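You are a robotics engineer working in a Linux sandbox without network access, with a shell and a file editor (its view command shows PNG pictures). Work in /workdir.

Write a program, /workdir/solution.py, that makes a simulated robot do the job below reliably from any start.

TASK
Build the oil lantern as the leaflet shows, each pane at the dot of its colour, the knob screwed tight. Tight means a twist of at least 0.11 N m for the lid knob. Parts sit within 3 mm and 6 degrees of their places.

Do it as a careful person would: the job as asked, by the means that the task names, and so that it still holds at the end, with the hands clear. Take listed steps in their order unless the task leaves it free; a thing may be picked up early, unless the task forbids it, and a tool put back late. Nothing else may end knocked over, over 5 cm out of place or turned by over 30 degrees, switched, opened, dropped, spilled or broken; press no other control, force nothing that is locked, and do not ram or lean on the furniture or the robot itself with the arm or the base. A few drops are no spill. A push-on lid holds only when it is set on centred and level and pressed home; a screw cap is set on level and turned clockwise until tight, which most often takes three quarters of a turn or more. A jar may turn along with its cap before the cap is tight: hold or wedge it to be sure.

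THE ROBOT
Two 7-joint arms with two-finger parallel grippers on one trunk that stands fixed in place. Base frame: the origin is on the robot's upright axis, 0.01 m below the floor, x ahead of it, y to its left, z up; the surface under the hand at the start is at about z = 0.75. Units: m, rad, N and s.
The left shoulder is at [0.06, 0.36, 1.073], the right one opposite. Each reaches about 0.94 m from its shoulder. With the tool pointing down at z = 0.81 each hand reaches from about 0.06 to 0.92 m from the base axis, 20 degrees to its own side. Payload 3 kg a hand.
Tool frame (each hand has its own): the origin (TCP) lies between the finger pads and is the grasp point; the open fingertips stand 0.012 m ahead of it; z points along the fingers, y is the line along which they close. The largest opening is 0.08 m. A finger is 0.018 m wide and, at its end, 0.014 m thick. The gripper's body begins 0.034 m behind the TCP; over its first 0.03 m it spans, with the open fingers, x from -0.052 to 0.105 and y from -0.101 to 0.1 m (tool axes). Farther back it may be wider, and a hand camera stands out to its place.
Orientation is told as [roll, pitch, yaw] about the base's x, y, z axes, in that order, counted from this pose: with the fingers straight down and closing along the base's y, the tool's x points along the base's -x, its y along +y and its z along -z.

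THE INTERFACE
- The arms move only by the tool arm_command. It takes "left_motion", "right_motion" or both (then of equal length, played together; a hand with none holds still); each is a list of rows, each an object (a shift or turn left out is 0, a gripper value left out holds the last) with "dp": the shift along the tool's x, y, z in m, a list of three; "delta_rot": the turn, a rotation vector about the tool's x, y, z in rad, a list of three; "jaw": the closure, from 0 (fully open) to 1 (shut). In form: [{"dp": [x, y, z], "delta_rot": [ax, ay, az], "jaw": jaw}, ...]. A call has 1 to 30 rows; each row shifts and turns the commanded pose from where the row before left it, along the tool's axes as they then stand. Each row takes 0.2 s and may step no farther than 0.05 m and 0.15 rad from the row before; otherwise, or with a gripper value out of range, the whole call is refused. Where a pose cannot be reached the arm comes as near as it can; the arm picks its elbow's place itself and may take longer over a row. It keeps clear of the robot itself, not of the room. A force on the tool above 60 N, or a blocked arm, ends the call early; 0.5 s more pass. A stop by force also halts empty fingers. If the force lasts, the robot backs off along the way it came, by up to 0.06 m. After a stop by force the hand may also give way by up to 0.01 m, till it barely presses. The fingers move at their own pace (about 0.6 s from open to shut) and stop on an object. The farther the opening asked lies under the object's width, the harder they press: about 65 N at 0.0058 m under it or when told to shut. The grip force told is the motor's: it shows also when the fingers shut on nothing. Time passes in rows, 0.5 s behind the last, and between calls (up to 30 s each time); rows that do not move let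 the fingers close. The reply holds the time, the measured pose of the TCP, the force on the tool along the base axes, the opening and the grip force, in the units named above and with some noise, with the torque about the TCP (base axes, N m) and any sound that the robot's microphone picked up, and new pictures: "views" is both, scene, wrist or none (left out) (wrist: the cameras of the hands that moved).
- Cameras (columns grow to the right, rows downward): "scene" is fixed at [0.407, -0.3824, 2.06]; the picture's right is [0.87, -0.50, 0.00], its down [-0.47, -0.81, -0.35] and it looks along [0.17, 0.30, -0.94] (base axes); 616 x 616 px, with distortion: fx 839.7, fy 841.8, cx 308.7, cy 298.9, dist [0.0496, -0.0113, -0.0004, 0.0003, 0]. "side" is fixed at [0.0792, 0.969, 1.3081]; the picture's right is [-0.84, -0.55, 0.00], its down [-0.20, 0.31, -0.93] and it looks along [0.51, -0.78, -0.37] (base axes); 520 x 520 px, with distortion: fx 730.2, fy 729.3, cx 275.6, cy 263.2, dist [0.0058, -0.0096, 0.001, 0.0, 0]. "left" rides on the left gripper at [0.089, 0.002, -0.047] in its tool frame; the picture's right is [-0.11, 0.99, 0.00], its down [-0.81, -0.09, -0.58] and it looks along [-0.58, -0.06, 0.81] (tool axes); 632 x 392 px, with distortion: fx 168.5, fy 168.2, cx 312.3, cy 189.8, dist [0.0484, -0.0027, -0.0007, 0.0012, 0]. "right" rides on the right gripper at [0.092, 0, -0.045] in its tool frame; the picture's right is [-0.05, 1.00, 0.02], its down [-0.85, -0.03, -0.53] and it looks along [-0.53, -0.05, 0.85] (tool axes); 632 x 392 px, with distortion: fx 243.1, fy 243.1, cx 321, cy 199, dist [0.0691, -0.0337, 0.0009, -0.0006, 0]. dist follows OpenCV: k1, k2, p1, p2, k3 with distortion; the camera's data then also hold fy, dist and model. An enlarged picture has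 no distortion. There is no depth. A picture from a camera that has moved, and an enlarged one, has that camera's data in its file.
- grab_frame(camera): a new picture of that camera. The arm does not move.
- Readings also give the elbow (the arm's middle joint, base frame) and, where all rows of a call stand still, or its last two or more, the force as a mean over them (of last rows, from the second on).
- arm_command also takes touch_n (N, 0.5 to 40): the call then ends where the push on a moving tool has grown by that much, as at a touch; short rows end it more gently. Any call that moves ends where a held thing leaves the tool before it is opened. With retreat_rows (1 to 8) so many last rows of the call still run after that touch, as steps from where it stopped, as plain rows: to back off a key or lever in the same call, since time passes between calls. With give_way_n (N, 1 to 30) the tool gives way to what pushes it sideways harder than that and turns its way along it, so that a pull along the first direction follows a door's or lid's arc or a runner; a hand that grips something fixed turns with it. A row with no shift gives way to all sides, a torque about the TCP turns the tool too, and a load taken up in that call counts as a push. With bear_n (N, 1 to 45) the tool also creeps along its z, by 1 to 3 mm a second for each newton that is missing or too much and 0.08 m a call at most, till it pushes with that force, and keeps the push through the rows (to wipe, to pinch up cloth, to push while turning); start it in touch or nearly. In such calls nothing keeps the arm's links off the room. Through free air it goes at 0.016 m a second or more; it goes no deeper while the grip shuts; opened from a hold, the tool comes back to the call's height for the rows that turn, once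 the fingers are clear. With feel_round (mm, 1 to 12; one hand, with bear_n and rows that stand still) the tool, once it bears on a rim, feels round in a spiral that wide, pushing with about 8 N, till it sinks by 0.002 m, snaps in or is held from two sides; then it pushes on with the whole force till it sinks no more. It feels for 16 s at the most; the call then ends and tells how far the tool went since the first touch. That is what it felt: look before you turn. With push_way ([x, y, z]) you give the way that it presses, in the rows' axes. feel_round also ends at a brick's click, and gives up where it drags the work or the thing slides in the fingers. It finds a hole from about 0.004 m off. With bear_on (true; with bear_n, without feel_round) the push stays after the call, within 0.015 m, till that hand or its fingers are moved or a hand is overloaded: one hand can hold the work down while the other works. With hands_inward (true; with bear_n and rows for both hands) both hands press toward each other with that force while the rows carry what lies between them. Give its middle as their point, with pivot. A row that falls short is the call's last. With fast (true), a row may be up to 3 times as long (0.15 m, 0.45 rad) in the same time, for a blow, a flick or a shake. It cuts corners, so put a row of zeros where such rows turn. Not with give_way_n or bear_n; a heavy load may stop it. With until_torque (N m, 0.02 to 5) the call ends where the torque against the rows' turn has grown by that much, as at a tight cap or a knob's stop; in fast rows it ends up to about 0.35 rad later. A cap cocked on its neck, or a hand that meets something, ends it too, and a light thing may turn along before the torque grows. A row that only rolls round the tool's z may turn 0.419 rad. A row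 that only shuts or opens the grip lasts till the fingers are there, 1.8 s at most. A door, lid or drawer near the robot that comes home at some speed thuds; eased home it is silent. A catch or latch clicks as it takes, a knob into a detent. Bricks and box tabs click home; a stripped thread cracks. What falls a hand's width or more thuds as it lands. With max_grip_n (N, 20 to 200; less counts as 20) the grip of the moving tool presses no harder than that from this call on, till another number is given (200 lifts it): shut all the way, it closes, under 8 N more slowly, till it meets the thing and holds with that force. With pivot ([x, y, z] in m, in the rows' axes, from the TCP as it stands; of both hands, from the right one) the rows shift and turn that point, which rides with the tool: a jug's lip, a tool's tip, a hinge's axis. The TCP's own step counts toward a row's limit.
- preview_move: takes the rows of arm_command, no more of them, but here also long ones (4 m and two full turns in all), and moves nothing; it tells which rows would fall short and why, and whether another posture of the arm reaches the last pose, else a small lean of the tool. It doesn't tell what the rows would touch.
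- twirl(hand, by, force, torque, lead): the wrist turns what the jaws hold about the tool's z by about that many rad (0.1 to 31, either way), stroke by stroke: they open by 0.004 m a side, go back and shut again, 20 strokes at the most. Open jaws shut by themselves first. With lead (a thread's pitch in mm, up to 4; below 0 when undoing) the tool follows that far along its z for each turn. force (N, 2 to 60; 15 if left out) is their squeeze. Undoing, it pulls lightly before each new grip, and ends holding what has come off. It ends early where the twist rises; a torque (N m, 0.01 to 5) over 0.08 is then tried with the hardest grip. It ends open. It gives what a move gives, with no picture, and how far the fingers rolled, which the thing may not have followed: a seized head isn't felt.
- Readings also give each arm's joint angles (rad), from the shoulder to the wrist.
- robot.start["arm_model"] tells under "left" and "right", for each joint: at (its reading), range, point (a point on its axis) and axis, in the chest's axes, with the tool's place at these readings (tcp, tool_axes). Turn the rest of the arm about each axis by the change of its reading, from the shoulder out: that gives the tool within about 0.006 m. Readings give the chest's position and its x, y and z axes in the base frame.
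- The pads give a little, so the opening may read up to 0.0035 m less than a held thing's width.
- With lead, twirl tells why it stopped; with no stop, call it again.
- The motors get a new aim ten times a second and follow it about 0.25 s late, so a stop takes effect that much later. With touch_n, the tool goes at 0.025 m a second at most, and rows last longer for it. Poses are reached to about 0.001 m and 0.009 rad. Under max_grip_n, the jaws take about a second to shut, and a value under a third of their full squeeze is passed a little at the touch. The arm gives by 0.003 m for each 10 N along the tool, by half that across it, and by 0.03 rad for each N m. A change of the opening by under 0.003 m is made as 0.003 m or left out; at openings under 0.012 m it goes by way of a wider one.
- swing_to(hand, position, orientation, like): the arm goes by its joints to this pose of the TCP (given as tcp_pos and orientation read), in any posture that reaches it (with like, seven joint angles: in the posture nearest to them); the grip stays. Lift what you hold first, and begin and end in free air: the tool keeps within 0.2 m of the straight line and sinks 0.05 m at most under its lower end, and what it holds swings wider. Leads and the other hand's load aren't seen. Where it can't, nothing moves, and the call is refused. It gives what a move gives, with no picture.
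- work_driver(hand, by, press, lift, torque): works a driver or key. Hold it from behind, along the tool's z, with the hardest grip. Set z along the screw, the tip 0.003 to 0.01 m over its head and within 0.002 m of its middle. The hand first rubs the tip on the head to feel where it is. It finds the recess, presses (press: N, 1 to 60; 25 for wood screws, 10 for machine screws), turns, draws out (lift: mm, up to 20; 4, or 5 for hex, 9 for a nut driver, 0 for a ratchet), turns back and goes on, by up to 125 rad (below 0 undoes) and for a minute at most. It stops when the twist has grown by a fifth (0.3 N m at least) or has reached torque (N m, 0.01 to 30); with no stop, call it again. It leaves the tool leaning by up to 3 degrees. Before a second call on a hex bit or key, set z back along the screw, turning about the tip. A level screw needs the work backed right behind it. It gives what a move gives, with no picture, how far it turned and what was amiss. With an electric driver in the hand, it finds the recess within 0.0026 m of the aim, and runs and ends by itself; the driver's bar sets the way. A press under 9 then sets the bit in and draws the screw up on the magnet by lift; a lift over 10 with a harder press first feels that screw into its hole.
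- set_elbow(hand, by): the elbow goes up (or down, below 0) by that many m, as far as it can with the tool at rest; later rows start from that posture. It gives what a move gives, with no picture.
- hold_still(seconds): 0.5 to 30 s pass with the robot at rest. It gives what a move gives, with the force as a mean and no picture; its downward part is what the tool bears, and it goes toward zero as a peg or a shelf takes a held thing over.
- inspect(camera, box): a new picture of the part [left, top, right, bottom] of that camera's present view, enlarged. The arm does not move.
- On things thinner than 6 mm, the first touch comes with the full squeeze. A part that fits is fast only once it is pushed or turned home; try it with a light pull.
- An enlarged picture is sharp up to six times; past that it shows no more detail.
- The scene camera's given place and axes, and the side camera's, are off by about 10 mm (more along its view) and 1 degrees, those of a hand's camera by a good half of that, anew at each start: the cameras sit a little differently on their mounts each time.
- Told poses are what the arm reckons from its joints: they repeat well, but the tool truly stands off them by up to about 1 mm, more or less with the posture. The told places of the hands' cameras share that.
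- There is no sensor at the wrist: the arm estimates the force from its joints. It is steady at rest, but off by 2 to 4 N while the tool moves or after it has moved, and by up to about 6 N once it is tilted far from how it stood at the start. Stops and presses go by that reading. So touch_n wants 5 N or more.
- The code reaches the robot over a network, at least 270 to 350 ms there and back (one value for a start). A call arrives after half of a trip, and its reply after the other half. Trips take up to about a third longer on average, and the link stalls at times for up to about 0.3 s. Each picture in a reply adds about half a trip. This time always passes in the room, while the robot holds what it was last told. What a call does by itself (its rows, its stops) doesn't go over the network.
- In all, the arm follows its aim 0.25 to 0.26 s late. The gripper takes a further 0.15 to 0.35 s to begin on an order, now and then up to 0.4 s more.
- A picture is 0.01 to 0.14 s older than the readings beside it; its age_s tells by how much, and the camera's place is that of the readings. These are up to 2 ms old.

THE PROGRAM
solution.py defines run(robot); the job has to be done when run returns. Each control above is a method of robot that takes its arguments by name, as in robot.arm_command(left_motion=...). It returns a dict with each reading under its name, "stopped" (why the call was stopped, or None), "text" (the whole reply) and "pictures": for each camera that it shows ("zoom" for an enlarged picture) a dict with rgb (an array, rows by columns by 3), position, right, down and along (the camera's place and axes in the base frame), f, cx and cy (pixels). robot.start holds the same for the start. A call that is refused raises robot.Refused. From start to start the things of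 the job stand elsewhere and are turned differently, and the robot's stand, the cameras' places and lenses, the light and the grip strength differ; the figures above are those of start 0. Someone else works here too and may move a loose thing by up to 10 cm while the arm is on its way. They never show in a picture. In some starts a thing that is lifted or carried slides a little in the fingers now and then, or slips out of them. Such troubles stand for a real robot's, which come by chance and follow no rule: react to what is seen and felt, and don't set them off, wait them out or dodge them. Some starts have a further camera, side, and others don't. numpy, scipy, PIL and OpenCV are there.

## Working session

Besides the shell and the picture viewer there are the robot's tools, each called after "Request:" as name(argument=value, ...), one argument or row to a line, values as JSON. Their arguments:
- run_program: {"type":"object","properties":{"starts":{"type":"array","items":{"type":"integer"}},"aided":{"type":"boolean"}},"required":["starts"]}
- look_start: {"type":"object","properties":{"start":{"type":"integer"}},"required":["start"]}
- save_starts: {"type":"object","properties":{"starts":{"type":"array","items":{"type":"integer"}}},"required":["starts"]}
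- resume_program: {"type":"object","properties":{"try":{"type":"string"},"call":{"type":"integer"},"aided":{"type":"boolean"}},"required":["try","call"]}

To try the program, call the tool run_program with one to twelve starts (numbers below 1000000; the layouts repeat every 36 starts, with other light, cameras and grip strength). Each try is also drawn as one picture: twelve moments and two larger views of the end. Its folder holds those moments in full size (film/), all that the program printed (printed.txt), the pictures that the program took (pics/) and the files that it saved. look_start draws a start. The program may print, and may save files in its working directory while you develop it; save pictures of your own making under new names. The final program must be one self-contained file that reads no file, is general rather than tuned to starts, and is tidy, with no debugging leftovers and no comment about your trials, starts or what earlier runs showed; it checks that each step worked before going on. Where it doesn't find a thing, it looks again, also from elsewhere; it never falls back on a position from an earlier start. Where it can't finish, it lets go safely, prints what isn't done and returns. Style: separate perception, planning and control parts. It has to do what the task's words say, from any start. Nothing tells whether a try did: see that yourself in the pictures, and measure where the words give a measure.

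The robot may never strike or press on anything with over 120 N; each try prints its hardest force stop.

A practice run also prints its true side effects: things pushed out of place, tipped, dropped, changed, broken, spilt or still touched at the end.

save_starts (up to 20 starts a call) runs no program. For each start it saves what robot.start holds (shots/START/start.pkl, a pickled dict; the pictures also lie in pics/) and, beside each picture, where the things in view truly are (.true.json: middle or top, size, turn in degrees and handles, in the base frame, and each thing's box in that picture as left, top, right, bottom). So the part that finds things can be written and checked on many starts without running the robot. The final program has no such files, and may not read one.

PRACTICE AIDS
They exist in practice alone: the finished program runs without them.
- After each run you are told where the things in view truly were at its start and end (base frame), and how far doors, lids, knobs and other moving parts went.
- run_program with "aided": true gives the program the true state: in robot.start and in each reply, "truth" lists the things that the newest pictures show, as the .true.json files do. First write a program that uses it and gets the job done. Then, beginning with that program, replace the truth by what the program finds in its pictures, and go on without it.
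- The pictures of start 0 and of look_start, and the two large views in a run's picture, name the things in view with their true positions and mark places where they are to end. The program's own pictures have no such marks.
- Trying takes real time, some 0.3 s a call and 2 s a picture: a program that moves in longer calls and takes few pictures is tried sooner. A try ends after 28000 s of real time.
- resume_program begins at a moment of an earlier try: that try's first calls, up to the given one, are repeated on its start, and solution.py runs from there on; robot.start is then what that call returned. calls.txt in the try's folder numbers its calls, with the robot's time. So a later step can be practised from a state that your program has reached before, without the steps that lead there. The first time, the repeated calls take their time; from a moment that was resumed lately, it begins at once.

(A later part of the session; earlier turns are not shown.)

```bash
cd /workdir; ls; wc -l solution.py src/*; cmp solution.py dev/solution_054.py && echo same054; cat dev/build.sh; ls runs | tail -15
```

```text
dev
pics
runs
shots
solution.py
src
start0
view
  2267 solution.py
    43 src/00_head.py
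   182 src/10_geometry.py
   159 src/12_shape.py
   143 src/14_kit.py
    59 src/20_view.py
   171 src/22_fit.py
   266 src/24_camera.py
    97 src/26_world.py
   382 src/30_plan.py
   176 src/40_arm.py
    41 src/45_body.py
   259 src/50_scout.py
   293 src/60_job.py
  4538 total
same054
python - <<'F'
import glob,py_compile
s='\n\n\n'.join(open(f).read().strip('\n') for f in sorted(glob.glob('/workdir/src/*.py')))+'\n'
open('/workdir/solution.py','w').write(s);compile(s,'solution.py','exec')
print(s.count('\n'),'lines, longest',max(map(len,s.split('\n'))))
F
054_start31
054_start32
054_start33
054_start34
054_start35
056_start20
056_start26
056_start62
056_start63
056_start64
056_start66
056_start67
056_start68
056_start70
056_start71
```

```bash
cd /workdir; cat src/00_head.py src/14_kit.py src/30_plan.py
```

```text
"""Builds the oil lantern with two arms.

Geometry    poses, and models of the kit's parts
Perception  finds parts by fitting the models' edges to pictures
Planning    arm kinematics, clearance, choice of grips and ways
Control     moves an arm, grips, feels and presses
Scouting    carries the cameras to where they can find and measure a part
Job         the leaflet's steps, each checked before the next
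"""
import itertools
from collections import namedtuple
from contextlib import contextmanager, suppress
from functools import lru_cache

import cv2
import numpy as np
from scipy.optimize import least_squares, linear_sum_assignment
from scipy.spatial.transform import Rotation

MM = 0.001
DEG = np.pi / 180
SIXTH = np.pi / 3
EX, EY, UP = np.eye(3)
DOWN = np.diag([-1.0, 1.0, -1.0])
HANDS = {"left": 1, "right": -1}


class Trouble(Exception):
    """Something did not work out; the text tells what."""


class NoWay(Trouble):
    """No hand gets at a part, or at its place."""


class Lost(Trouble):
    """A part is not where it was believed to be."""

    def __init__(self, part):
        super().__init__(f"the {part.name} is not where it was")
        self.part = part


def oblong(half_x, half_y):
    return np.array([(1, 1), (-1, 1), (-1, -1), (1, -1)]) * (half_x, half_y)


def moved_edge(edge, pose):
    return np.hstack([pose(edge[:, :3]), edge[:, 3:] @ pose.R.T])


def tipped(*leans):
    return [rot(EX * lean * DEG) for lean in leans]


def post_outline():
    lobe = np.vstack([[(8.95, -1.9), (3.8, -1.9), (3.8, 1.9), (8.95, 1.9)], ring(12, 9.15, 45 * DEG)[:2]])
    return np.vstack([lobe @ rot(UP * 2 * SIXTH * k)[:2, :2].T for k in range(3)])


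# The kit in mm. Its true size differs from this by a common factor, which is measured.
BASE_TOP, RECESS_FLOOR, POST_HEIGHT, TENON, PANE_HEIGHT = 16.4, 12.0, 80.0, 12.5, 77.0
SOCKETS = at_height(ring(6, 57.85), BASE_TOP)
DOTS = at_height(ring(6, 63.05, SIXTH / 2), BASE_TOP)
RACKED_POSTS = np.array([(x, y, 19.7) for x in (-46.85, 0, 46.85) for y in (-24.35, 24.35)])
RACKED_PANES = np.array([(0, 33.45 * (k - 2.5), 4.6) for k in range(6)])
HUES = {"red": 0, "orange": 27, "yellow": 54, "green": 125, "blue": 225, "purple": 280}
KNOB_CHROMA = 0.28 * heading(16 * DEG)[:2]

BASE = Shape(
    [Prism(ring(6, 83.8), 0, BASE_TOP, 6)],
    [circle_edge(UP * BASE_TOP, 27.0, 4)] + [circle_edge(dot, 6.83, 3) for dot in DOTS]
    + [loop_edge(socket + at_height(ring(3, -7.8, bearing(socket)), 0), 3) for socket in SOCKETS],
    turns=6)
DISH = Shape([Lathe([(0, 0), (25.4, 0), (26.03, 0.65), (26.03, 14.9), (23.17, 14.9), (22.64, 3.7),
                     (0, 3.7)], 2.5, smooth=(1, 2))])
CUP = Shape([Lathe([(0, 0), (21, 0), (22.03, 1), (22.03, 22.5), (19, 22.5), (18.4, 3.8), (0, 3.8)],
                   2.5, smooth=(1, 2))])
CANDLE = Shape([Lathe([(0, 0), (16.9, 0), (17.96, 1.1), (17.96, 30.3), (17.34, 31.8), (15.8, 32.4),
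                       (0, 32.4)], 2, smooth=(1, 2, 3, 4, 5))])
POST = Shape(
    [Prism(post_outline(), 0, POST_HEIGHT, 1.2, 7), Prism(ring(3, -6.7), -TENON, 0, 1.2),
     Lathe([(0, 80), (2.78, 80), (2.78, 88.5), (1, 92.4), (0, 92.4)], 1.2, smooth=(2,))],
    turns=3, sure=0.33)
PANE = Shape(
    [Prism([(-22.85, 0), (22.85, 0), (24.65, 1.8), (24.65, 75.2), (22.85, 77), (-22.85, 77),
            (-24.65, 75.2), (-24.65, 1.8)], -1.4, 1.4, 2.5, 0.7, order=(0, 2, 1))],
    turns=2)
PANE_RIM = loop_edge(at_height(PANE.solids[0].outline, 0)[:, [0, 2, 1]], 3)[:, :3]
CROWN = Shape(
    [Prism(ring(6, 70.9), 0, 10, 5)],
    [circle_edge(UP * 10, 24.6, 3)]
    + [circle_edge(level(socket) + UP * 10, 3.5, 2) for socket in SOCKETS],
    turns=6)
BOWL = Shape([Lathe([(0, 0), (23.3, 0), (23.3, 10.5), (27.06, 10.5), (27.06, 21.7), (21.7, 21.7),
                     (21.7, 3.4), (0, 3.4)], 3)])
LID = Shape(
    [Lathe([(0, 0), (20.7, 0), (20.7, 5.8), (26.07, 5.8), (26.07, 14.9), (19.6, 20.6), (10, 24.2),
            (1.8, 25.2), (1.8, 31.8), (0, 31.8)], 2, smooth=(5, 6))],
    [moved_edge(circle_edge(0, 1.93, 2),
                Pose(R=rot(UP * k * SIXTH / 2)) @ Pose((23.14, 0, 18), rot(EY * 41.5 * DEG)))
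     for k in range(12)],
    turns=12)
KNOB = Shape([Lathe([(0, 0), (7.3, 0), (7.3, 3.5), (11.55, 5.6), (11.55, 15.5), (9, 17.3), (0, 18.3)],
                    1.2, smooth=(3, 4, 5))])
POST_RACK = Shape(
    [Prism(oblong(67.9, 44.4), 0, 19.8, 7)], [circle_edge(place, 6.9, 3) for place in RACKED_POSTS],
    turns=2, sure=0.3)
PANE_RACK = Shape(
    [Prism(oblong(31.5, 100.5), 0, 23.4, 6)],
    [line_edge((-31.5, y + side, 23.4), (31.5, y + side, 23.4), 8)
     for y in RACKED_PANES[:, 1] for side in (-2.3, 2.3)],
    turns=2, sure=0.3)
CARD = Pose(R=rot(-EY * 61 * DEG))
LEAFLET = Shape(
    [Prism([(0, 0), (225, 0), CARD(EX * 305)[::2]], -208, 208, 10, order=(0, 2, 1))], turns=1)
FINGER = Shape([Prism([(-0.5, 13), (15, 13), (15, -8), (27, -22), (27, -40), (-0.5, -40)],
                      -10, 10, 10, order=(1, 2, 0))])

# Models for parts that are astray: a post of unknown roll, a pane with its star, the candle with its wick.
ROD = Shape([Lathe([(0, -TENON), (5, -TENON), (5, 0), (9, 0), (9, 80), (2.78, 80), (2.78, 88.5), (1, 92.4),
                    (0, 92.4)], 2.5, smooth=(2, 3, 4, 6))], sure=0.29)
STAR = ring(16, 1) * np.tile((16.2, 6.35), 8)[:, None] + (0, PANE_HEIGHT / 2)
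WICK = Lathe([(0, 32.4), (0.7, 32.4), (0.7, 39), (0, 39)], 0.7, smooth=(1, 2))
ASTRAY = {
    POST: ROD,
    PANE: Shape(PANE.solids, [loop_edge(at_height(STAR, y)[:, [0, 2, 1]], 4) for y in (-1.4, 1.4)], 2),
    CANDLE: Shape(CANDLE.solids + [WICK]),
}

# What a rack holds: the shape, where and how it sits, and its outline as seen from afar.
Stock = namedtuple("Stock", "shape places depth turns play outlines")
STOCKS = {
    POST_RACK: Stock(POST, RACKED_POSTS, TENON, 0, 0, [
        Lathe([(0, 0), (9.2, 0), (9.2, POST_HEIGHT), (0, POST_HEIGHT)], 4, (2,), place)
        for place in RACKED_POSTS]),
    PANE_RACK: Stock(PANE, RACKED_PANES, 19, 2, 5 * DEG, [
        Prism(oblong(24.65, 1.4) + place[:2], 23.4, place[2] + PANE_HEIGHT, 4, 6)
        for place in RACKED_PANES]),
}

# The plain ways in which a loose part rests, and others in which it may lean on something.
UPRIGHT, FLAT = tipped(0, 90)
STANCES = {
    **{shape: (tipped(0, 90, 147 if shape is LID else 180), tipped(*range(0, 181, 15)))
       for shape in (DISH, CUP, CANDLE, BOWL, LID, KNOB)},
    **{shape: ([UPRIGHT], []) for shape in (BASE, POST_RACK, PANE_RACK)},
    CROWN: ([UPRIGHT], tipped(8, 16, 24, 32, 40)),
    POST: ([FLAT], tipped(*range(0, 90, 5))),
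    PANE: ([FLAT], [turn @ rot(EY * spin * DEG) for turn in tipped(*range(0, 90, 9)) for spin in (0, 90)]
           + [rot(EY * spin * DEG) for spin in range(15, 90, 15)]),
}

# Ways to grip a part: the width between the pads, the height of the fingertips, the play of the open
# jaws and the shift from the axis (mm); the hand's yaws (degrees); the force; a cost;
# and whether the fingers are on the very edges that go into a seat.
Pinch = namedtuple("Pinch", "width tips play aside yaws force cost edgewise",
                   defaults=(14, (0, 0), (0,), 40, 0, False))
BOTH_WAYS = (0, 180)
OFF_CENTRE = dict(aside=(16, 0), yaws=BOTH_WAYS, cost=6, edgewise=True)
KNOB_PINCH = Pinch(22.8, 3, force=60)
PINCHES = {
    DISH: [Pinch(52.1, 6.4), Pinch(51, 3, **OFF_CENTRE)],
    CUP: [Pinch(43.9, 14), Pinch(43, 9, **OFF_CENTRE)],
    CANDLE: [Pinch(35.7, 22)],
    POST: [Pinch(18.4, tips, play=10, yaws=BOTH_WAYS, force=60, cost=cost)
           for tips, cost in ((55, 0), (65, 1.5))],
    PANE: [Pinch(2.8, 58), Pinch(2.8, 66, cost=1.5),
           Pinch(49.3, 64, yaws=(90,), cost=2, edgewise=True)],
    CROWN: [Pinch(37.6, 1.5, play=13, aside=(0, 43), yaws=BOTH_WAYS, force=60)],
    BOWL: [Pinch(54.1, 13), Pinch(53, 9, **OFF_CENTRE)],
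    LID: [Pinch(52.1, 7.6), Pinch(51, 3, **OFF_CENTRE)],
    KNOB: [KNOB_PINCH],
}

# The same for parts that have fallen over; here the heights are those of the pads' middle.
ALL_ROUND = tuple(range(0, 360, 30))
FALLEN_PINCHES = {
    **{shape: [PINCHES[shape][0]._replace(tips=height, yaws=ALL_ROUND)]
       for shape, height in ((DISH, 11), (CUP, 15), (CANDLE, 20), (BOWL, 16), (LID, 11), (KNOB, 12))},
    POST: [Pinch(18.2, height, play=10, yaws=ALL_ROUND, force=60) for height in (62, 46, 30, 14)],
    PANE: [Pinch(49.3, height, play=10, yaws=(90, 270), edgewise=True) for height in (66, 52, 38, 24, 11)]
    + [Pinch(2.8, height, play=10, aside=(x, 0), yaws=BOTH_WAYS)
       for x, height in ((0, 67), (15, 67), (-15, 67), (15, 50), (-15, 50))],
    CROWN: [PINCHES[CROWN][0]._replace(tips=9, aside=(0, y), yaws=ALL_ROUND[::2]) for y in (43, -43)],
}

# ---------------------------------------------------------------------------
# Planning
# ---------------------------------------------------------------------------

SAFE_HEIGHT, CLUTTER_HEIGHT, FULL_STRETCH, MOST_TILT = 130 * MM, 85 * MM, 0.7165, 1.2
MOST_RIGHTING = 75 * DEG
# The low and high corners of the table's middle part, where things may be set down.
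OPEN_TABLE = np.array([(0.42, -0.32), (0.82, 0.42)])
# The left hand without its fingers, as the low and high corners of boxes in the tool frame (mm).
HAND_BOXES = [[(-24, -105, -108), (24, 105, -31)], [(-56, -24, -84), (-20, 24, -39)],
              [(20, -23, -92), (114, 23, -36)], [(-46, -46, -150), (46, 46, -100)],
              [(-28, 40, -150), (28, 90, -100)]]
# A finger's half width, thickness and stretch along the tool (mm), from its tip back.
FINGER_STEPS = [(9, 14, -7, 12), (10, 19, -15, -7), (10, 26, -33, -15)]

Plan = namedtuple("Plan", "cost hand part pinch grip seat")


def cost_of(plan):
    return plan.cost


def off_table(point):
    return norm(point[:2] - np.clip(point[:2], *OPEN_TABLE))


def shoulder(hand):
    return np.array([0.06, 0.36 * HANDS[hand], 1.073])


def tool_pose(p, yaw=0.0, pitch=0.0):
    return Pose(p, rot(UP * yaw) @ rot(EY * pitch) @ DOWN)


def parking(hand):
    return tool_pose((0.29, 0.53 * HANDS[hand], 1.05), 0.5 * HANDS[hand])


def tool_yaw(pose):
    turn = pose.R @ DOWN
    return np.arctan2(turn[1, 0] - turn[0, 1], turn[0, 0] + turn[1, 1])


def tool_tilt(pose):
    return np.pi - pose.lean


def roll(hand, pose):
    """About how far the last joint stands from the middle of its range."""
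    return wrap(tool_yaw(pose) - bearing(pose.p - shoulder(hand)) + HANDS[hand] * np.pi / 4)


def wrist(hand, pose):
    return pose(0.088 * unit(level(pose.local(shoulder(hand)))) - 0.207 * UP)


def stretch(hand, pose):
    return norm(wrist(hand, pose) - shoulder(hand))


def drawn_in(hand, pose):
    """The pose, brought level toward the shoulder as far as it is out of reach."""
    excess = np.clip(stretch(hand, pose) - FULL_STRETCH, 0, 0.1)
    return pose.shifted(1.3 * excess * unit(level(shoulder(hand) - pose.p)))


def posture_cost(hand, pose):
    """How awkward a pose and the way up from it are for the arm; infinite if out of reach."""
    reach, turn = max(stretch(hand, pose), stretch(hand, pose.shifted(0.1 * UP))), roll(hand, pose)
    tilt = tool_tilt(pose)
    crossed = pose.p[1] * HANDS[hand] < -0.33
    if not 0.25 < reach < FULL_STRETCH or abs(turn) > 2.65 or tilt > MOST_TILT or crossed:
        return np.inf
    strain = max(reach - 0.69, 0.33 - norm(level(wrist(hand, pose))), 0)
    camera_low = max(-pose.R[2, 0] - 0.55, 0)
    return (strain / 0.02) ** 2 + (turn / 2.5) ** 4 + (tilt / 0.4) ** 2 + 15 * camera_low


def lookout(camera, point, distance, turn=0.0, pitch=0.0):
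    """The tool pose from which a hand's camera has the point straight ahead."""
    tool = tool_pose((0, 0, 0), bearing(point - shoulder(camera.name)) + turn, pitch)
    return tool.shifted(point - (tool @ camera.mount)(UP * distance))


def opening(part, pinch):
    return pinch.width * part.scale + pinch.play * MM


def last_drop(part, pinch, seat):
    """How far a part may have to sink by itself, where the fingers cannot follow it all the way."""
    if not seat.depth:
        return 12 * MM * (pinch in FALLEN_PINCHES[part.shape])
    return max(seat.depth + 6 - pinch.tips, 0) * part.scale * pinch.edgewise


def way_out(tool):
    """The steepest way in which open jaws leave what lies between them."""
    return unit(UP - tool.R[2, 1] * tool.R[:, 1])


def upright_grips(part, fineness):
    for pinch in PINCHES.get(part.shape, ()):
        pitches = np.arange(-52.5, 53, 7.5 / fineness) * DEG
        for yaw, pitch in itertools.product(pinch.yaws, pitches):
            # The middle of the pads' ends lies on the part's axis, their lowest corner at the tips.
            corner = (4 * np.cos(pitch) + 9 * abs(np.sin(pitch))) * MM
            touch = np.array([*pinch.aside, pinch.tips]) * part.scale + UP * corner
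            grip = tool_pose(touch, yaw * DEG, pitch) @ Pose(-8 * MM * UP)
            yield pinch.cost + 2 * abs(pitch), pinch, grip


def fallen_grips(part, fineness):
    cloud, floor = part.cloud, part.floor
    spin = bearing(part.pose.R[2]) * (part.shape.round or part.shape is POST)
    for pinch in FALLEN_PINCHES.get(part.shape, ()):
        bulk = Bulk("left", opening(part, pinch))
        tips = bulk.corners[bulk.corners[:, 2] > 0]
        for yaw, pitch in itertools.product(pinch.yaws, np.arange(-180, 180, 15 / fineness)):
            frame = part.frame(UP * pinch.tips, spin + yaw * DEG) @ Pose(np.r_[pinch.aside, 0] * part.scale)
            tool = frame @ tool_pose(0 * UP, 0, pitch * DEG) @ Pose(-3 * MM * UP)
            tool = tool.shifted(UP * max(floor + 0.1 * MM - tool(tips)[:, 2].min(), 0))
            off_middle = abs(tool.local(frame.p) / MM - 3 * UP) / (9, 1.5, 9)
            if tool_tilt(tool) < MOST_TILT and abs(tool.R[2, 1]) < 0.7 and off_middle.max() < 0.95:
                passing = (tool.shifted(way_out(tool) * out * MM) for out in (0, 20, 40, 60))
                if all(bulk.gaps(pose, cloud).min() > 2 * MM for pose in passing):
                    yield 2 * off_middle.max() + 4 * abs(tool.R[2, 1]), pinch, part.pose.inverse() @ tool


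@lru_cache(maxsize=64)
def grips_by_stance(shape, scale, up, fineness):
    part = Part("", shape, Pose(R=rot(EY * -np.arccos(up[2])) @ rot(UP * -bearing(np.array(up)))), scale)
    return sorted((fallen_grips if part.lies else upright_grips)(part, fineness), key=lambda way: way[0])


def grips(part, fineness=1):
    """Ways to hold a part, as (cost, pinch, tool pose in the part's frame), the plainest first."""
    return grips_by_stance(part.shape, part.scale, tuple(part.pose.R[2].round(4)), fineness)


class Bulk:
    """The space that a hand takes up, with its jaws at an opening and with what it carries."""

    def __init__(self, hand, width, load=()):
        boxes = [np.sort(np.multiply(box, (1, HANDS[hand], 1)), axis=0) * MM for box in HAND_BOXES]
        for (half, thick, back, front), side in itertools.product(FINGER_STEPS, (-1, 1)):
            box = np.array([(-half, 0, back), (half, thick, front)]) * MM + EY * width / 2
            boxes.append(np.sort(box * (1, side, 1), axis=0))
        if len(load):
            boxes.append([load.min(0), load.max(0)])
        self.hand, self.boxes = hand, np.array(boxes)
        self.corners = np.vstack([list(itertools.product(*box.T)) for box in self.boxes])

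    def balls(self, pose):
        """The middles of balls that cover the wrist and the end of the forearm, and their radius."""
        middle = wrist(self.hand, pose)
        back = unit(shoulder(self.hand) - middle)
        inward = HANDS[self.hand] * unit(np.cross(back, pose.R[:, 2]))
        return middle + np.array([0 * back, 0.075 * inward, 0.11 * back]), 0.056

    def lowest(self, pose):
        middles, radius = self.balls(pose)
        return min(pose(self.corners)[:, 2].min(), middles[:, 2].min() - radius)

    def gaps(self, pose, points):
        """How far each of the points is from the hand."""
        local, (middles, radius) = pose.local(points)[:, None], self.balls(pose)
        outside = local - np.clip(local, self.boxes[:, 0], self.boxes[:, 1])
        return np.minimum(norm(outside).min(1), norm(points[:, None] - middles).min(1) - radius)


class Room:
    """The things that a hand has to keep clear of: all in the world but the given parts."""

    FAR = 50 * MM

    def __init__(self, world, *without):
        parts = world.others(*without)
        self.table, self.mishaps = world.table, world.mishaps
        self.clutter = world.clutter + UP * CLUTTER_HEIGHT
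        self.clouds = [part.cloud for part in parts]
        self.middles = np.array([part.middle for part in parts]).reshape(-1, 3)
        self.extents = np.array([part.extent for part in parts])
        self.margins = np.array([12 * MM * (part is world.leaflet) for part in parts])

    def gaps(self, bulk, pose, below=FAR):
        """The room left to each thing, but for what lies more than so far below the hand."""
        gaps, lowest = bulk.gaps(pose, self.middles) - self.extents, bulk.lowest(pose)
        for k in np.flatnonzero(gaps < self.FAR):
            cloud = self.clouds[k]
            gaps[k] = bulk.gaps(pose, cloud[cloud[:, 2] > lowest - below]).min(initial=1.0)
        return np.append(gaps - self.margins, np.sign(lowest - self.table))

    def cost(self, bulk, pose):
        gaps = self.gaps(bulk, pose, below=0)
        if gaps.min() <= 0:
            return np.inf
        gaps = gaps[gaps < self.FAR]
        clutter = bulk.gaps(pose, self.clutter[norm(self.clutter - pose.p) < 0.2]).clip(0)
        again = [(norm(pose.p - other.p) / 0.03) ** 2 + (pose.angle_to(other) / 0.5) ** 2
                 for other in self.mishaps]
        return (np.sum(np.exp(-gaps / (4 * MM)) + 0.3 * np.exp(-gaps / (15 * MM)))
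                + 1.2 * np.log1p(np.exp(-clutter / (10 * MM)).sum()) + 3 * np.exp(-np.array(again)).sum())

    def easiest(self, bulk, poses, limit=np.inf):
        """The cost and index of the best of these tool poses, if that is under the limit."""
        postures = [posture_cost(bulk.hand, pose) for pose in poses]
        choice = (np.inf, 0)
        for k in np.argsort(postures):
            if postures[k] < min(choice[0], limit):
                choice = min(choice, (postures[k] + self.cost(bulk, poses[k]), k))
        return choice

    def hover(self, bulk, pose):
        """The pose, raised till the hand is well over everything."""
        pose = pose.shifted(UP * max(self.table + SAFE_HEIGHT - bulk.lowest(pose), 0))
        while self.gaps(bulk, drawn_in(bulk.hand, pose)).min() < 25 * MM:
            pose = pose.shifted(10 * MM * UP)
        return drawn_in(bulk.hand, pose)

    def route(self, bulk, start, goal):
        """Poses that lead up from the start, across in free air, and down to the goal."""
        def raised(pose):
            return drawn_in(hand, pose.shifted(UP * max(height - pose.p[2], 0)))

        hand = bulk.hand
        turn = sum(sign * (roll(hand, pose) + bearing(pose.p - shoulder(hand)))
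                   for sign, pose in ((1, goal), (-1, start)))
        unturned = goal @ Pose(R=rot(UP * turn))
        length = norm(level(goal.p - start.p)) + 0.12 * (abs(turn) + start.angle_to(unturned))
        across = [start.toward(unturned, share) @ Pose(R=rot(-UP * turn * share))
                  for share in np.linspace(0, 1, int(length / (35 * MM)) + 2)]
        height = min(start.p[2], goal.p[2])
        if length > 20 * MM:
            lowered = [Pose(level(pose.p) + UP * height, pose.R) for pose in across]
            height = max(self.hover(bulk, pose).p[2] for pose in lowered)
        lift = start.shifted(UP * np.clip(height - start.p[2], 0, 0.1))
        return [drawn_in(hand, lift)] + [raised(pose) for pose in across] + [goal]


class Planner:
    """Chooses which part goes where, by which hand and with which grip."""

    DETOUR, DROP = 4, 20

    def __init__(self, world):
        self.world = world

    def direct(self, part, seat, limit=np.inf, fineness=1):
        """The best plan that takes the part to the seat in one go."""
        room, plan = Room(self.world, part), Plan(limit, None, part, None, None, seat)
        turns = symmetries(0 if part.shape.round and not part.lies else part.turns, fineness)
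        goals = [seat.pose @ turn for turn in symmetries(seat.turns)]
        for (cost, pinch, grip), hand in itertools.product(grips(part, fineness), HANDS):
            drop = last_drop(part, pinch, seat)
            cost += self.DROP * (drop * seat.depth > 0)
            if cost < plan.cost:
                bulk, held = Bulk(hand, opening(part, pinch)), [turn @ grip for turn in turns]
                picking, k = room.easiest(bulk, [part.pose @ pose for pose in held], plan.cost - cost)
                cost += picking
                if cost < plan.cost:
                    ends = [goal.shifted(UP * drop) @ held[k] for goal in goals]
                    cost += room.easiest(bulk, ends, plan.cost - cost)[0]
                    plan = min(plan, Plan(cost, hand, part, pinch, held[k], seat), key=cost_of)
        return plan

    def graspable(self, part):
        """Whether any hand gets at the part as it lies."""
        room = Room(self.world, part)
        return any(room.easiest(Bulk(hand, opening(part, pinch)), [part.pose @ grip])[0] < np.inf
                   for (_, pinch, grip), hand in itertools.product(grips(part, 3), HANDS))

    def placing(self, arm, seat):
        """The cost and the turn with which the part that the arm holds goes best into the seat."""
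        part, turns, room = arm.held, symmetries(seat.turns), Room(self.world, arm.held)
        for slack in (0, 2.5 * MM):
            easing = slack * (UP + unit(shoulder(arm.hand) - seat.pose.p))
            end = seat.pose.shifted(UP * last_drop(part, arm.pinch, seat) + easing)
            cost, k = room.easiest(Bulk(arm.hand, opening(part, arm.pinch) - 2 * slack),
                                   [end @ turn @ arm.grip for turn in turns])
            if cost < np.inf:
                break
        return cost, turns[k]

    def free_places(self, part):
        """The roomiest places on the table that have room for the part."""
        world = self.world
        taken = level(np.vstack([other.cloud for other in world.others(part)] + [world.clutter]))
        xs, ys = (np.arange(low, high, 0.03) for low, high in OPEN_TABLE.T)
        spots = [Pose((x, y, world.table)) for x in xs for y in ys]
        finds = [(norm(taken - level(spot.p)).min(), spot) for spot in spots]
        finds = [(min(room, 0.13) - norm(spot.p[:2] - (0.58, 0)) / 8, spot)
                 for room, spot in finds if room > part.extent + 8 * MM]
        return [spot.p for _, spot in distinct(finds, 0.1)[:4]]

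    def on_table(self, part, turn, yaws=(0,)):
        return [Seat.on_table(part.resting(place, rot(UP * yaw * DEG) @ turn))
                for place in self.free_places(part) for yaw in yaws]

    def stands(self, part):
        """Free seats in which the part can stand, or from which it tips toward standing."""
        if self.world.slots_for(part):
            return self.world.free(self.world.slots_for(part))
        lean = max(part.pose.lean - MOST_RIGHTING, 0)
        return self.on_table(part, rot(EX * lean), (0, 90, 180, 270) if lean else (0,))

    def rests(self, part):
        """Free seats in which the part can stay for a while, standing or lying as it is."""
        if not part.lies:
            return self.stands(part)
        if part.shape.round:
            return self.on_table(part, flattened(part))
        spin = (np.pi / 2 - bearing(part.pose.R[2])) * (part.shape is not PANE)
        return self.on_table(part, FLAT @ rot(UP * spin), (0, -60, -120, -180))

    def slides(self, part):
        """Shifts and turns by which a fallen part can slide over the table to where a hand gets at it."""
        def slid(share):
            return part.at(part.pose.turned(UP * spin * share, part.middle).shifted(shift * share))

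        def overlap(moved):
            return sum(other.holds(moved.cloud).sum() for other in near)

        world, axis = self.world, bearing(part.pose.R[:, 2])
        near = [other for other in world.others(part)
                if norm(other.middle - part.middle) < other.extent + 0.2]
        ways = (0, 180, 15, -15, 165, 195) if part.shape is POST else range(0, 360, 30)
        for spin, length, way in itertools.product((0, 0.8, -0.8), (45, 75, 110, 150), ways):
            shift = heading(axis + way * DEG) * length * MM
            end = part.resting(level(part.middle + shift) + UP * world.table, flattened(slid(1)))
            blocked = (overlap(slid(gone / length)) > overlap(part) + 3
                       for gone in range(10, length + 6, 10))
            if off_table(end.middle) < off_table(part.middle) + 10 * MM and not any(blocked):
                with world.supposing([(part, Seat.on_table(end))]):
                    freed = not end.clashes(near) and self.graspable(part)
                if freed:
                    yield shift, spin

    def dragging(self, part):
        """How shut fingers draw a fallen part into the open: the hand, and its first and last pose."""
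        room = Room(self.world, part)
        plumb = part.middle + np.linspace(part.extent, -part.extent, 400)[:, None] * UP
        top = plumb[part.holds(plumb).argmax()]
        tools = [tool_pose(top + UP * abs(pitch) * 9 * MM, yaw * DEG, pitch) @ Pose(-12 * MM * UP)
                 for yaw in range(0, 360, 15) for pitch in (0, 0.3, -0.3, 0.6, -0.6)]
        starts = [(room.easiest(Bulk(hand, 0), [tool])[0], hand, tool) for hand in HANDS for tool in tools]
        starts = sorted((start for start in starts if start[0] < np.inf), key=lambda start: start[0])
        for shift, spin in self.slides(part):
            for _, hand, tool in starts:
                way = [tool.turned(UP * spin * share, top).shifted(shift * share)
                       for share in (0.35, 0.7, 1)]
                if all(room.easiest(Bulk(hand, 0), [pose])[0] < np.inf for pose in way):
                    return hand, tool, way[-1]
        raise NoWay(f"no hand gets at the fallen {part.name}")

    def by_rest(self, part, seat, limit, fineness=1, meanwhile=()):
        """The best first leg to a rest, at the cost of both; meanwhile, other parts move to seats."""
        plan = Plan(limit, None, part, None, None, seat)
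        for rest in self.rests(part) if limit > self.DETOUR else ():
            with self.world.supposing([*meanwhile, (part, rest)]):
                second = self.direct(part, seat, plan.cost - self.DETOUR)
            if second.hand:
                first = self.direct(part, rest, plan.cost - self.DETOUR - second.cost, fineness)
                if first.hand:
                    plan = first._replace(cost=first.cost + second.cost + self.DETOUR)
        return plan

    def choose(self, wants):
        """The best next move toward one of the wants (part, seat), by way of a rest if need be."""
        plan = Plan(np.inf, *[None] * 5)
        for fineness in (1, 3):
            for way, (part, seat) in itertools.product((self.direct, self.by_rest), wants):
                plan = min(plan, way(part, seat, plan.cost, fineness), key=cost_of)
            if plan.hand:
                return plan
        raise NoWay("no hand can bring the next part to its place")

    def forethought(self, part, seat, meanwhile):
        """A plan that sets the part elsewhere now, if what is built meanwhile would hem it in."""
        with self.world.supposing(meanwhile):
            later = self.by_rest(part, seat, self.direct(part, seat).cost).cost
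        return self.by_rest(part, seat, later - 1, meanwhile=meanwhile)
```

```bash
cd /workdir; cat src/60_job.py
```

```text
# ---------------------------------------------------------------------------
# Job
# ---------------------------------------------------------------------------

class Builder:
    """Takes the leaflet's steps in their order."""

    TRIES = 8
    # The knob: a stroke's angle, the twist that counts as tight, and the push of each stroke.
    STROKE, TWIST = 4.6, 0.17
    RUNNING, TESTING = [15] * 7, [30, 37, 45]
    # Tries at a seat: the aim's shift along the tool's x and y (mm), and the push to feel round with.
    PECKING = [(0, 0, 0), (-0.9, 0, 0), (0.6, 0, 0), (-1.7, 0, 8), (-0.5, 0.9, 0), (-0.5, -0.9, 12),
               (-0.5, 0, 25)]
    # The knob's thread may catch at a mere touch; drawing back would then lift the lid.
    FEELING = [(0, 0, 10), (0, 0, 12), (0, 0, 15)]

    def __init__(self, robot):
        self.world = World()
        self.body, self.planner = Body(robot, self.world), Planner(self.world)
        self.scout = Scout(self.body, self.world)
        self.steps, self.lost, self.twist, self.finished = [], None, 0.0, False

    @property
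    def tight(self):
        return self.twist > self.TWIST

    def build(self):
        scout = self.scout
        for action in (scout.survey, scout.map_clutter, scout.name_panes,
                       self.lay_out_steps, self.make_room):
            self.persist(action)
        self.assemble()
        print(f"The lantern is built; the knob took a twist of {self.twist:.2f} N m.")

    def assemble(self):
        for _ in range(3 * len(self.world.kit)):
            if self.finished:
                return self.body.park()
            self.persist(self.advance)
        raise Trouble("the work does not get on")

    def lay_out_steps(self):
        """Lists for each step its parts, with the seats that each may take."""
        world, base = self.world, self.world.base
        sockets = [Seat(base, socket, TENON, bearing(socket), 3) for socket in SOCKETS]
        sockets.sort(key=lambda seat: -seat.pose.p[0])
        sides = {f"{colour} pane": Seat(base, (a + b) / 2, POST_HEIGHT + 12, bearing(b - a), 2)
                 for colour, a, b in zip(name_colours(world.dots), SOCKETS, np.roll(SOCKETS, -1, 0))}
        self.steps = [
            {world.dish: [Seat(base, UP * RECESS_FLOOR, BASE_TOP - RECESS_FLOOR)]},
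            {world.cup: [Seat(world.dish, UP * 3, 12)]},
            {world.candle: [Seat(world.cup, UP * 2.8, 19.6)]},
            {post: sockets for post in world.posts},
            {pane: [sides[pane.name]] for pane in world.panes},
            {world.crown: [Seat(base, UP * (BASE_TOP + POST_HEIGHT), 12.4, turns=6)]},
            {world.bowl: [Seat(world.crown, UP * -0.4, 10.5)]},
            {world.lid: [Seat(world.bowl, UP * 15.8, 5.8)]},
            {world.knob: [Seat(world.lid, UP * 28, 4.6)]}]

    def undone(self):
        """Step by step, the parts that are not yet in place, each with a free seat."""
        free = self.world.free
        steps = [[(part, free(seats)[0]) for part, seats in step.items() if part.seat not in seats]
                 for step in self.steps]
        return [wants for wants in steps if wants]

    def persist(self, action):
        for tries_left in reversed(range(self.TRIES)):
            try:
                self.recover()
                return action()
            except Trouble as trouble:
                if not tries_left:
                    raise
                if isinstance(trouble, Lost):
                    self.lost = trouble.part

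    def recover(self):
        """Puts down what a hand still holds, and finds what is lost or missing."""
        for arm in self.body.arms.values():
            if arm.held:
                self.put_down(arm)
        self.scout.survey()
        if self.lost:
            seats = sum((step.get(self.lost, []) for step in self.steps), self.world.slots_for(self.lost))
            self.scout.find_again(self.lost, seats)
            self.lost = None

    @contextmanager
    def attempt(self, pose):
        """Notes the tool pose as one to avoid, should something go wrong there."""
        try:
            yield
        except Trouble:
            self.world.mishaps.append(pose)
            raise

    def make_room(self):
        """Moves the parts away from the base that the growing lantern would hem in."""
        moves = [(part, seats[k % len(seats)]) for step in self.steps
                 for k, (part, seats) in enumerate(step.items())]
        for k, (part, seat) in enumerate(moves):
            if not part.seat and k > 2:
                plan = self.planner.forethought(part, seat, moves[:k])
                if plan.hand:
                    self.bring([(part, plan.seat)])

    def advance(self):
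        """Takes the next step; a part that has fallen over is first stood up, as soon as it can be."""
        if not self.undone():
            return self.true_up() if self.tight else self.tighten()
        wants = self.undone()[0]
        standing = [(part, seat) for part, seat in wants if not part.lies]
        fallen = [part for part, _ in wants if part.lies]
        for part in filter(self.planner.graspable, fallen):
            with suppress(NoWay):
                return self.bring([(part, stand) for stand in self.planner.stands(part)])
        try:
            self.bring(standing)
        except NoWay:
            if not fallen:
                raise
            self.drag(fallen[0])

    def drag(self, part):
        """Draws a fallen part to where a hand gets at it."""
        hand, start, end = self.planner.dragging(part)
        self.world.mishaps.append(start)
        self.body.go_over(self.body.arms[hand], start, 0)
        self.lost = part
        self.body.arms[hand].wipe(start, end)
        self.world.move(part, part.pose.shifted((end.p - start.p) / 2))

    def bring(self, wants):
        """Brings one of the parts to its seat, or nearer to it."""
        for _ in range(4):
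            plan = self.planner.choose(wants)
            arm, part, believed = self.body.arms[plan.hand], plan.part, plan.part.pose
            with self.attempt(believed @ plan.grip):
                self.body.go_over(arm, believed @ plan.grip, opening(part, plan.pinch))
                self.scout.locate(arm.camera, part, 5 * MM, np.pi)
                if norm(part.pose.p - believed.p) < 4 * MM and part.pose.angle_to(believed) < 5 * DEG:
                    self.take(arm, plan)
                    return self.put(arm, plan.seat)
            wants = [want for want in wants if want[0] is part]
        raise Trouble(f"the {part.name} cannot be measured")

    def take(self, arm, plan):
        part = plan.part
        goal = part.pose @ plan.grip
        clear = 30 * MM if part.lies else part.cloud[:, 2].max() - arm.bulk().lowest(goal) + 6 * MM
        back = clear * (way_out(goal) if part.lies else UP)
        arm.lower(goal.shifted(back))
        if not self.scout.sees(arm.camera, part, 4 * MM, 5 * DEG):
            raise Lost(part)
        goal = part.pose @ plan.grip
        arm.settle(goal.shifted(back), MM)
        if part.lies:
            arm.dip(goal, deeper=3 * MM * (arm.bulk().lowest(goal) < part.floor + MM))
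        else:
            arm.lower(goal)
        arm.hold(part, plan.pinch)
        depth, part.seat = part.seat.depth if part.seat else 0, None
        arm.move(arm.aim.shifted(UP * (depth + 10) * part.scale), step=8 * MM)

    def put(self, arm, seat):
        """Sets the held part into the seat, lets go, and looks whether it sits right."""
        part = arm.held
        cost, turn = self.planner.placing(arm, seat)
        if cost == np.inf:
            raise Trouble(f"the {part.name} cannot be set in as it is held")
        with self.attempt(seat.pose @ turn @ arm.grip):
            self.insert(arm, seat, turn)
            # Round parts go toward the lantern's axis, so that their play does not add up.
            stacked = part.shape.round and part.shape is not KNOB
            inward = level((seat.pose.p + seat.holder.root.pose.p) / 2 - part.pose.p)
            arm.let_go(opening(part, arm.pinch), inward * stacked)
            self.world.found(part, seat.pose @ turn, seat if seat.holder.shape else None)
            self.scout.locate(arm.camera, part, 0 if part.root is self.world.base else 4 * MM, np.pi)
            if part.seat and not seat.holds(part.pose):
                raise Lost(part)

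    def insert(self, arm, seat, turn):
        """Lowers the part into the seat; where it stands on the rim, aims anew, then feels round."""
        def goal(height):
            return (seat.pose @ turn @ arm.grip).shifted(UP * height)

        def look(*search):
            if seat.holder.shape:
                self.scout.locate(arm.camera, seat.holder, *search)
            self.scout.check_grip(arm)

        mouth, end = seat.depth * arm.held.scale, last_drop(arm.held, arm.pinch, seat)
        home = end + (min(0.55 * mouth, 4 * MM) or 4 * MM)
        self.body.go_over(arm, goal(mouth + 35 * MM))
        look(5 * MM, np.pi)
        arm.lower(goal(mouth + 15 * MM))
        for x, y, push in self.FEELING if arm.held.shape is KNOB else self.PECKING:
            look()
            aside = level(arm.aim.R @ (x, y, 0)) * MM
            arm.settle(goal(mouth + 12 * MM).shifted(aside), 0.7 * MM)
            arm.touch(goal((end if mouth else 0) - 3 * MM).shifted(aside))
            if push and arm.pose.p[2] > goal(home).p[2]:
                arm.feel(push, 2.5 * MM)
            if arm.pose.p[2] < goal(home).p[2]:
                return
            arm.move(Pose(level(arm.aim.p) + UP * max(goal(mouth + 15 * MM).p[2], arm.aim.p[2] + 10 * MM),
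                          arm.aim.R), step=8 * MM)
        raise Trouble(f"the {arm.held.name} does not go in")

    def put_down(self, arm):
        rests = self.planner.rests(arm.held)
        if not rests:
            raise Trouble(f"there is no room for the {arm.held.name}")
        self.put(arm, min(rests, key=lambda rest: self.planner.placing(arm, rest)[0]))

    def at_knob(self, arm, start):
        """The tool pose that grips the seated knob, with the last joint at the start angle."""
        pose = tool_pose(self.world.knob.point(UP * (KNOB_PINCH.tips + 1)) + 12 * MM * UP)
        return pose.turned(UP * (start - roll(arm.hand, pose)))

    def over_knob(self, start):
        """Brings the nearer hand over the knob and measures where that is; gives the arm."""
        knob = self.world.knob
        arm = self.body.nearest(knob.pose.p)
        self.body.go_over(arm, self.at_knob(arm, start), opening(knob, KNOB_PINCH))
        self.scout.locate(arm.camera, knob, 2 * MM)
        return arm

    def grip_knob(self, arm, start):
        arm.settle(self.at_knob(arm, start), 0.6 * MM)
        arm.shut(self.world.knob, KNOB_PINCH)

    def tighten(self):
        """Screws the knob down till the twist is enough. Pressing keeps the lid from turning along."""
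        def torque(**options):
            return np.mean([arm.wring(0.06, **options) for _ in range(20)])

        world, half = self.world, self.STROKE / 2
        arm = self.over_knob(half)
        for press in self.RUNNING + self.TESTING:
            testing = press in self.TESTING
            self.grip_knob(arm, half)
            with arm.bearing_down(press):
                arm.wring(half if testing else self.STROKE, bear_n=press)
                loaded = testing and torque(bear_n=press)
            arm.open(opening(world.knob, KNOB_PINCH))
            if testing:
                arm.wring(roll(arm.hand, arm.aim))
                self.twist = loaded - torque()
            arm.wring(roll(arm.hand, arm.aim) - half)
            arm.aim_anew()
            if self.tight:
                return
            self.scout.sees(arm.camera, world.lid, 4 * MM, np.pi)
            self.scout.sees(arm.camera, world.knob, 2 * MM)
        raise Trouble("the knob does not get tight")

    def true_up(self):
        """Looks whether the top still sits right, and brings it back onto the axis by the knob."""
        world, arm = self.world, self.over_knob(0)
        inward = level(world.base.pose.p - world.knob.pose.p)
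        if world.lid.pose.lean > 4 * DEG:
            raise Lost(world.lid)
        self.finished = norm(inward) < 1.8 * MM
        if not self.finished:
            self.grip_knob(arm, 0)
            arm.let_go(opening(world.knob, KNOB_PINCH), inward)

    def give_up(self, reason):
        """Sets down what is held, takes the hands away, and tells what is left to do."""
        for arm in self.body.arms.values():
            with suppress(Trouble):
                if arm.held:
                    self.put_down(arm)
            with suppress(Trouble):
                if arm.held:
                    arm.touch(arm.aim.shifted(UP * (self.world.table - arm.aim.p[2])))
                    arm.open(opening(arm.held, arm.pinch))
        with suppress(Trouble):
            self.body.park()
        left = [f"setting in the {part.name}" for wants in self.undone() for part, _ in wants]
        left += [] if self.tight else ["tightening the knob"]
        print(f"Stopped: {reason}. Not done: {', '.join(left) if self.steps else 'all of the job'}.")


def run(robot):
    builder = Builder(robot)
    try:
        builder.build()
    except Exception as reason:
        builder.give_up(reason)
```

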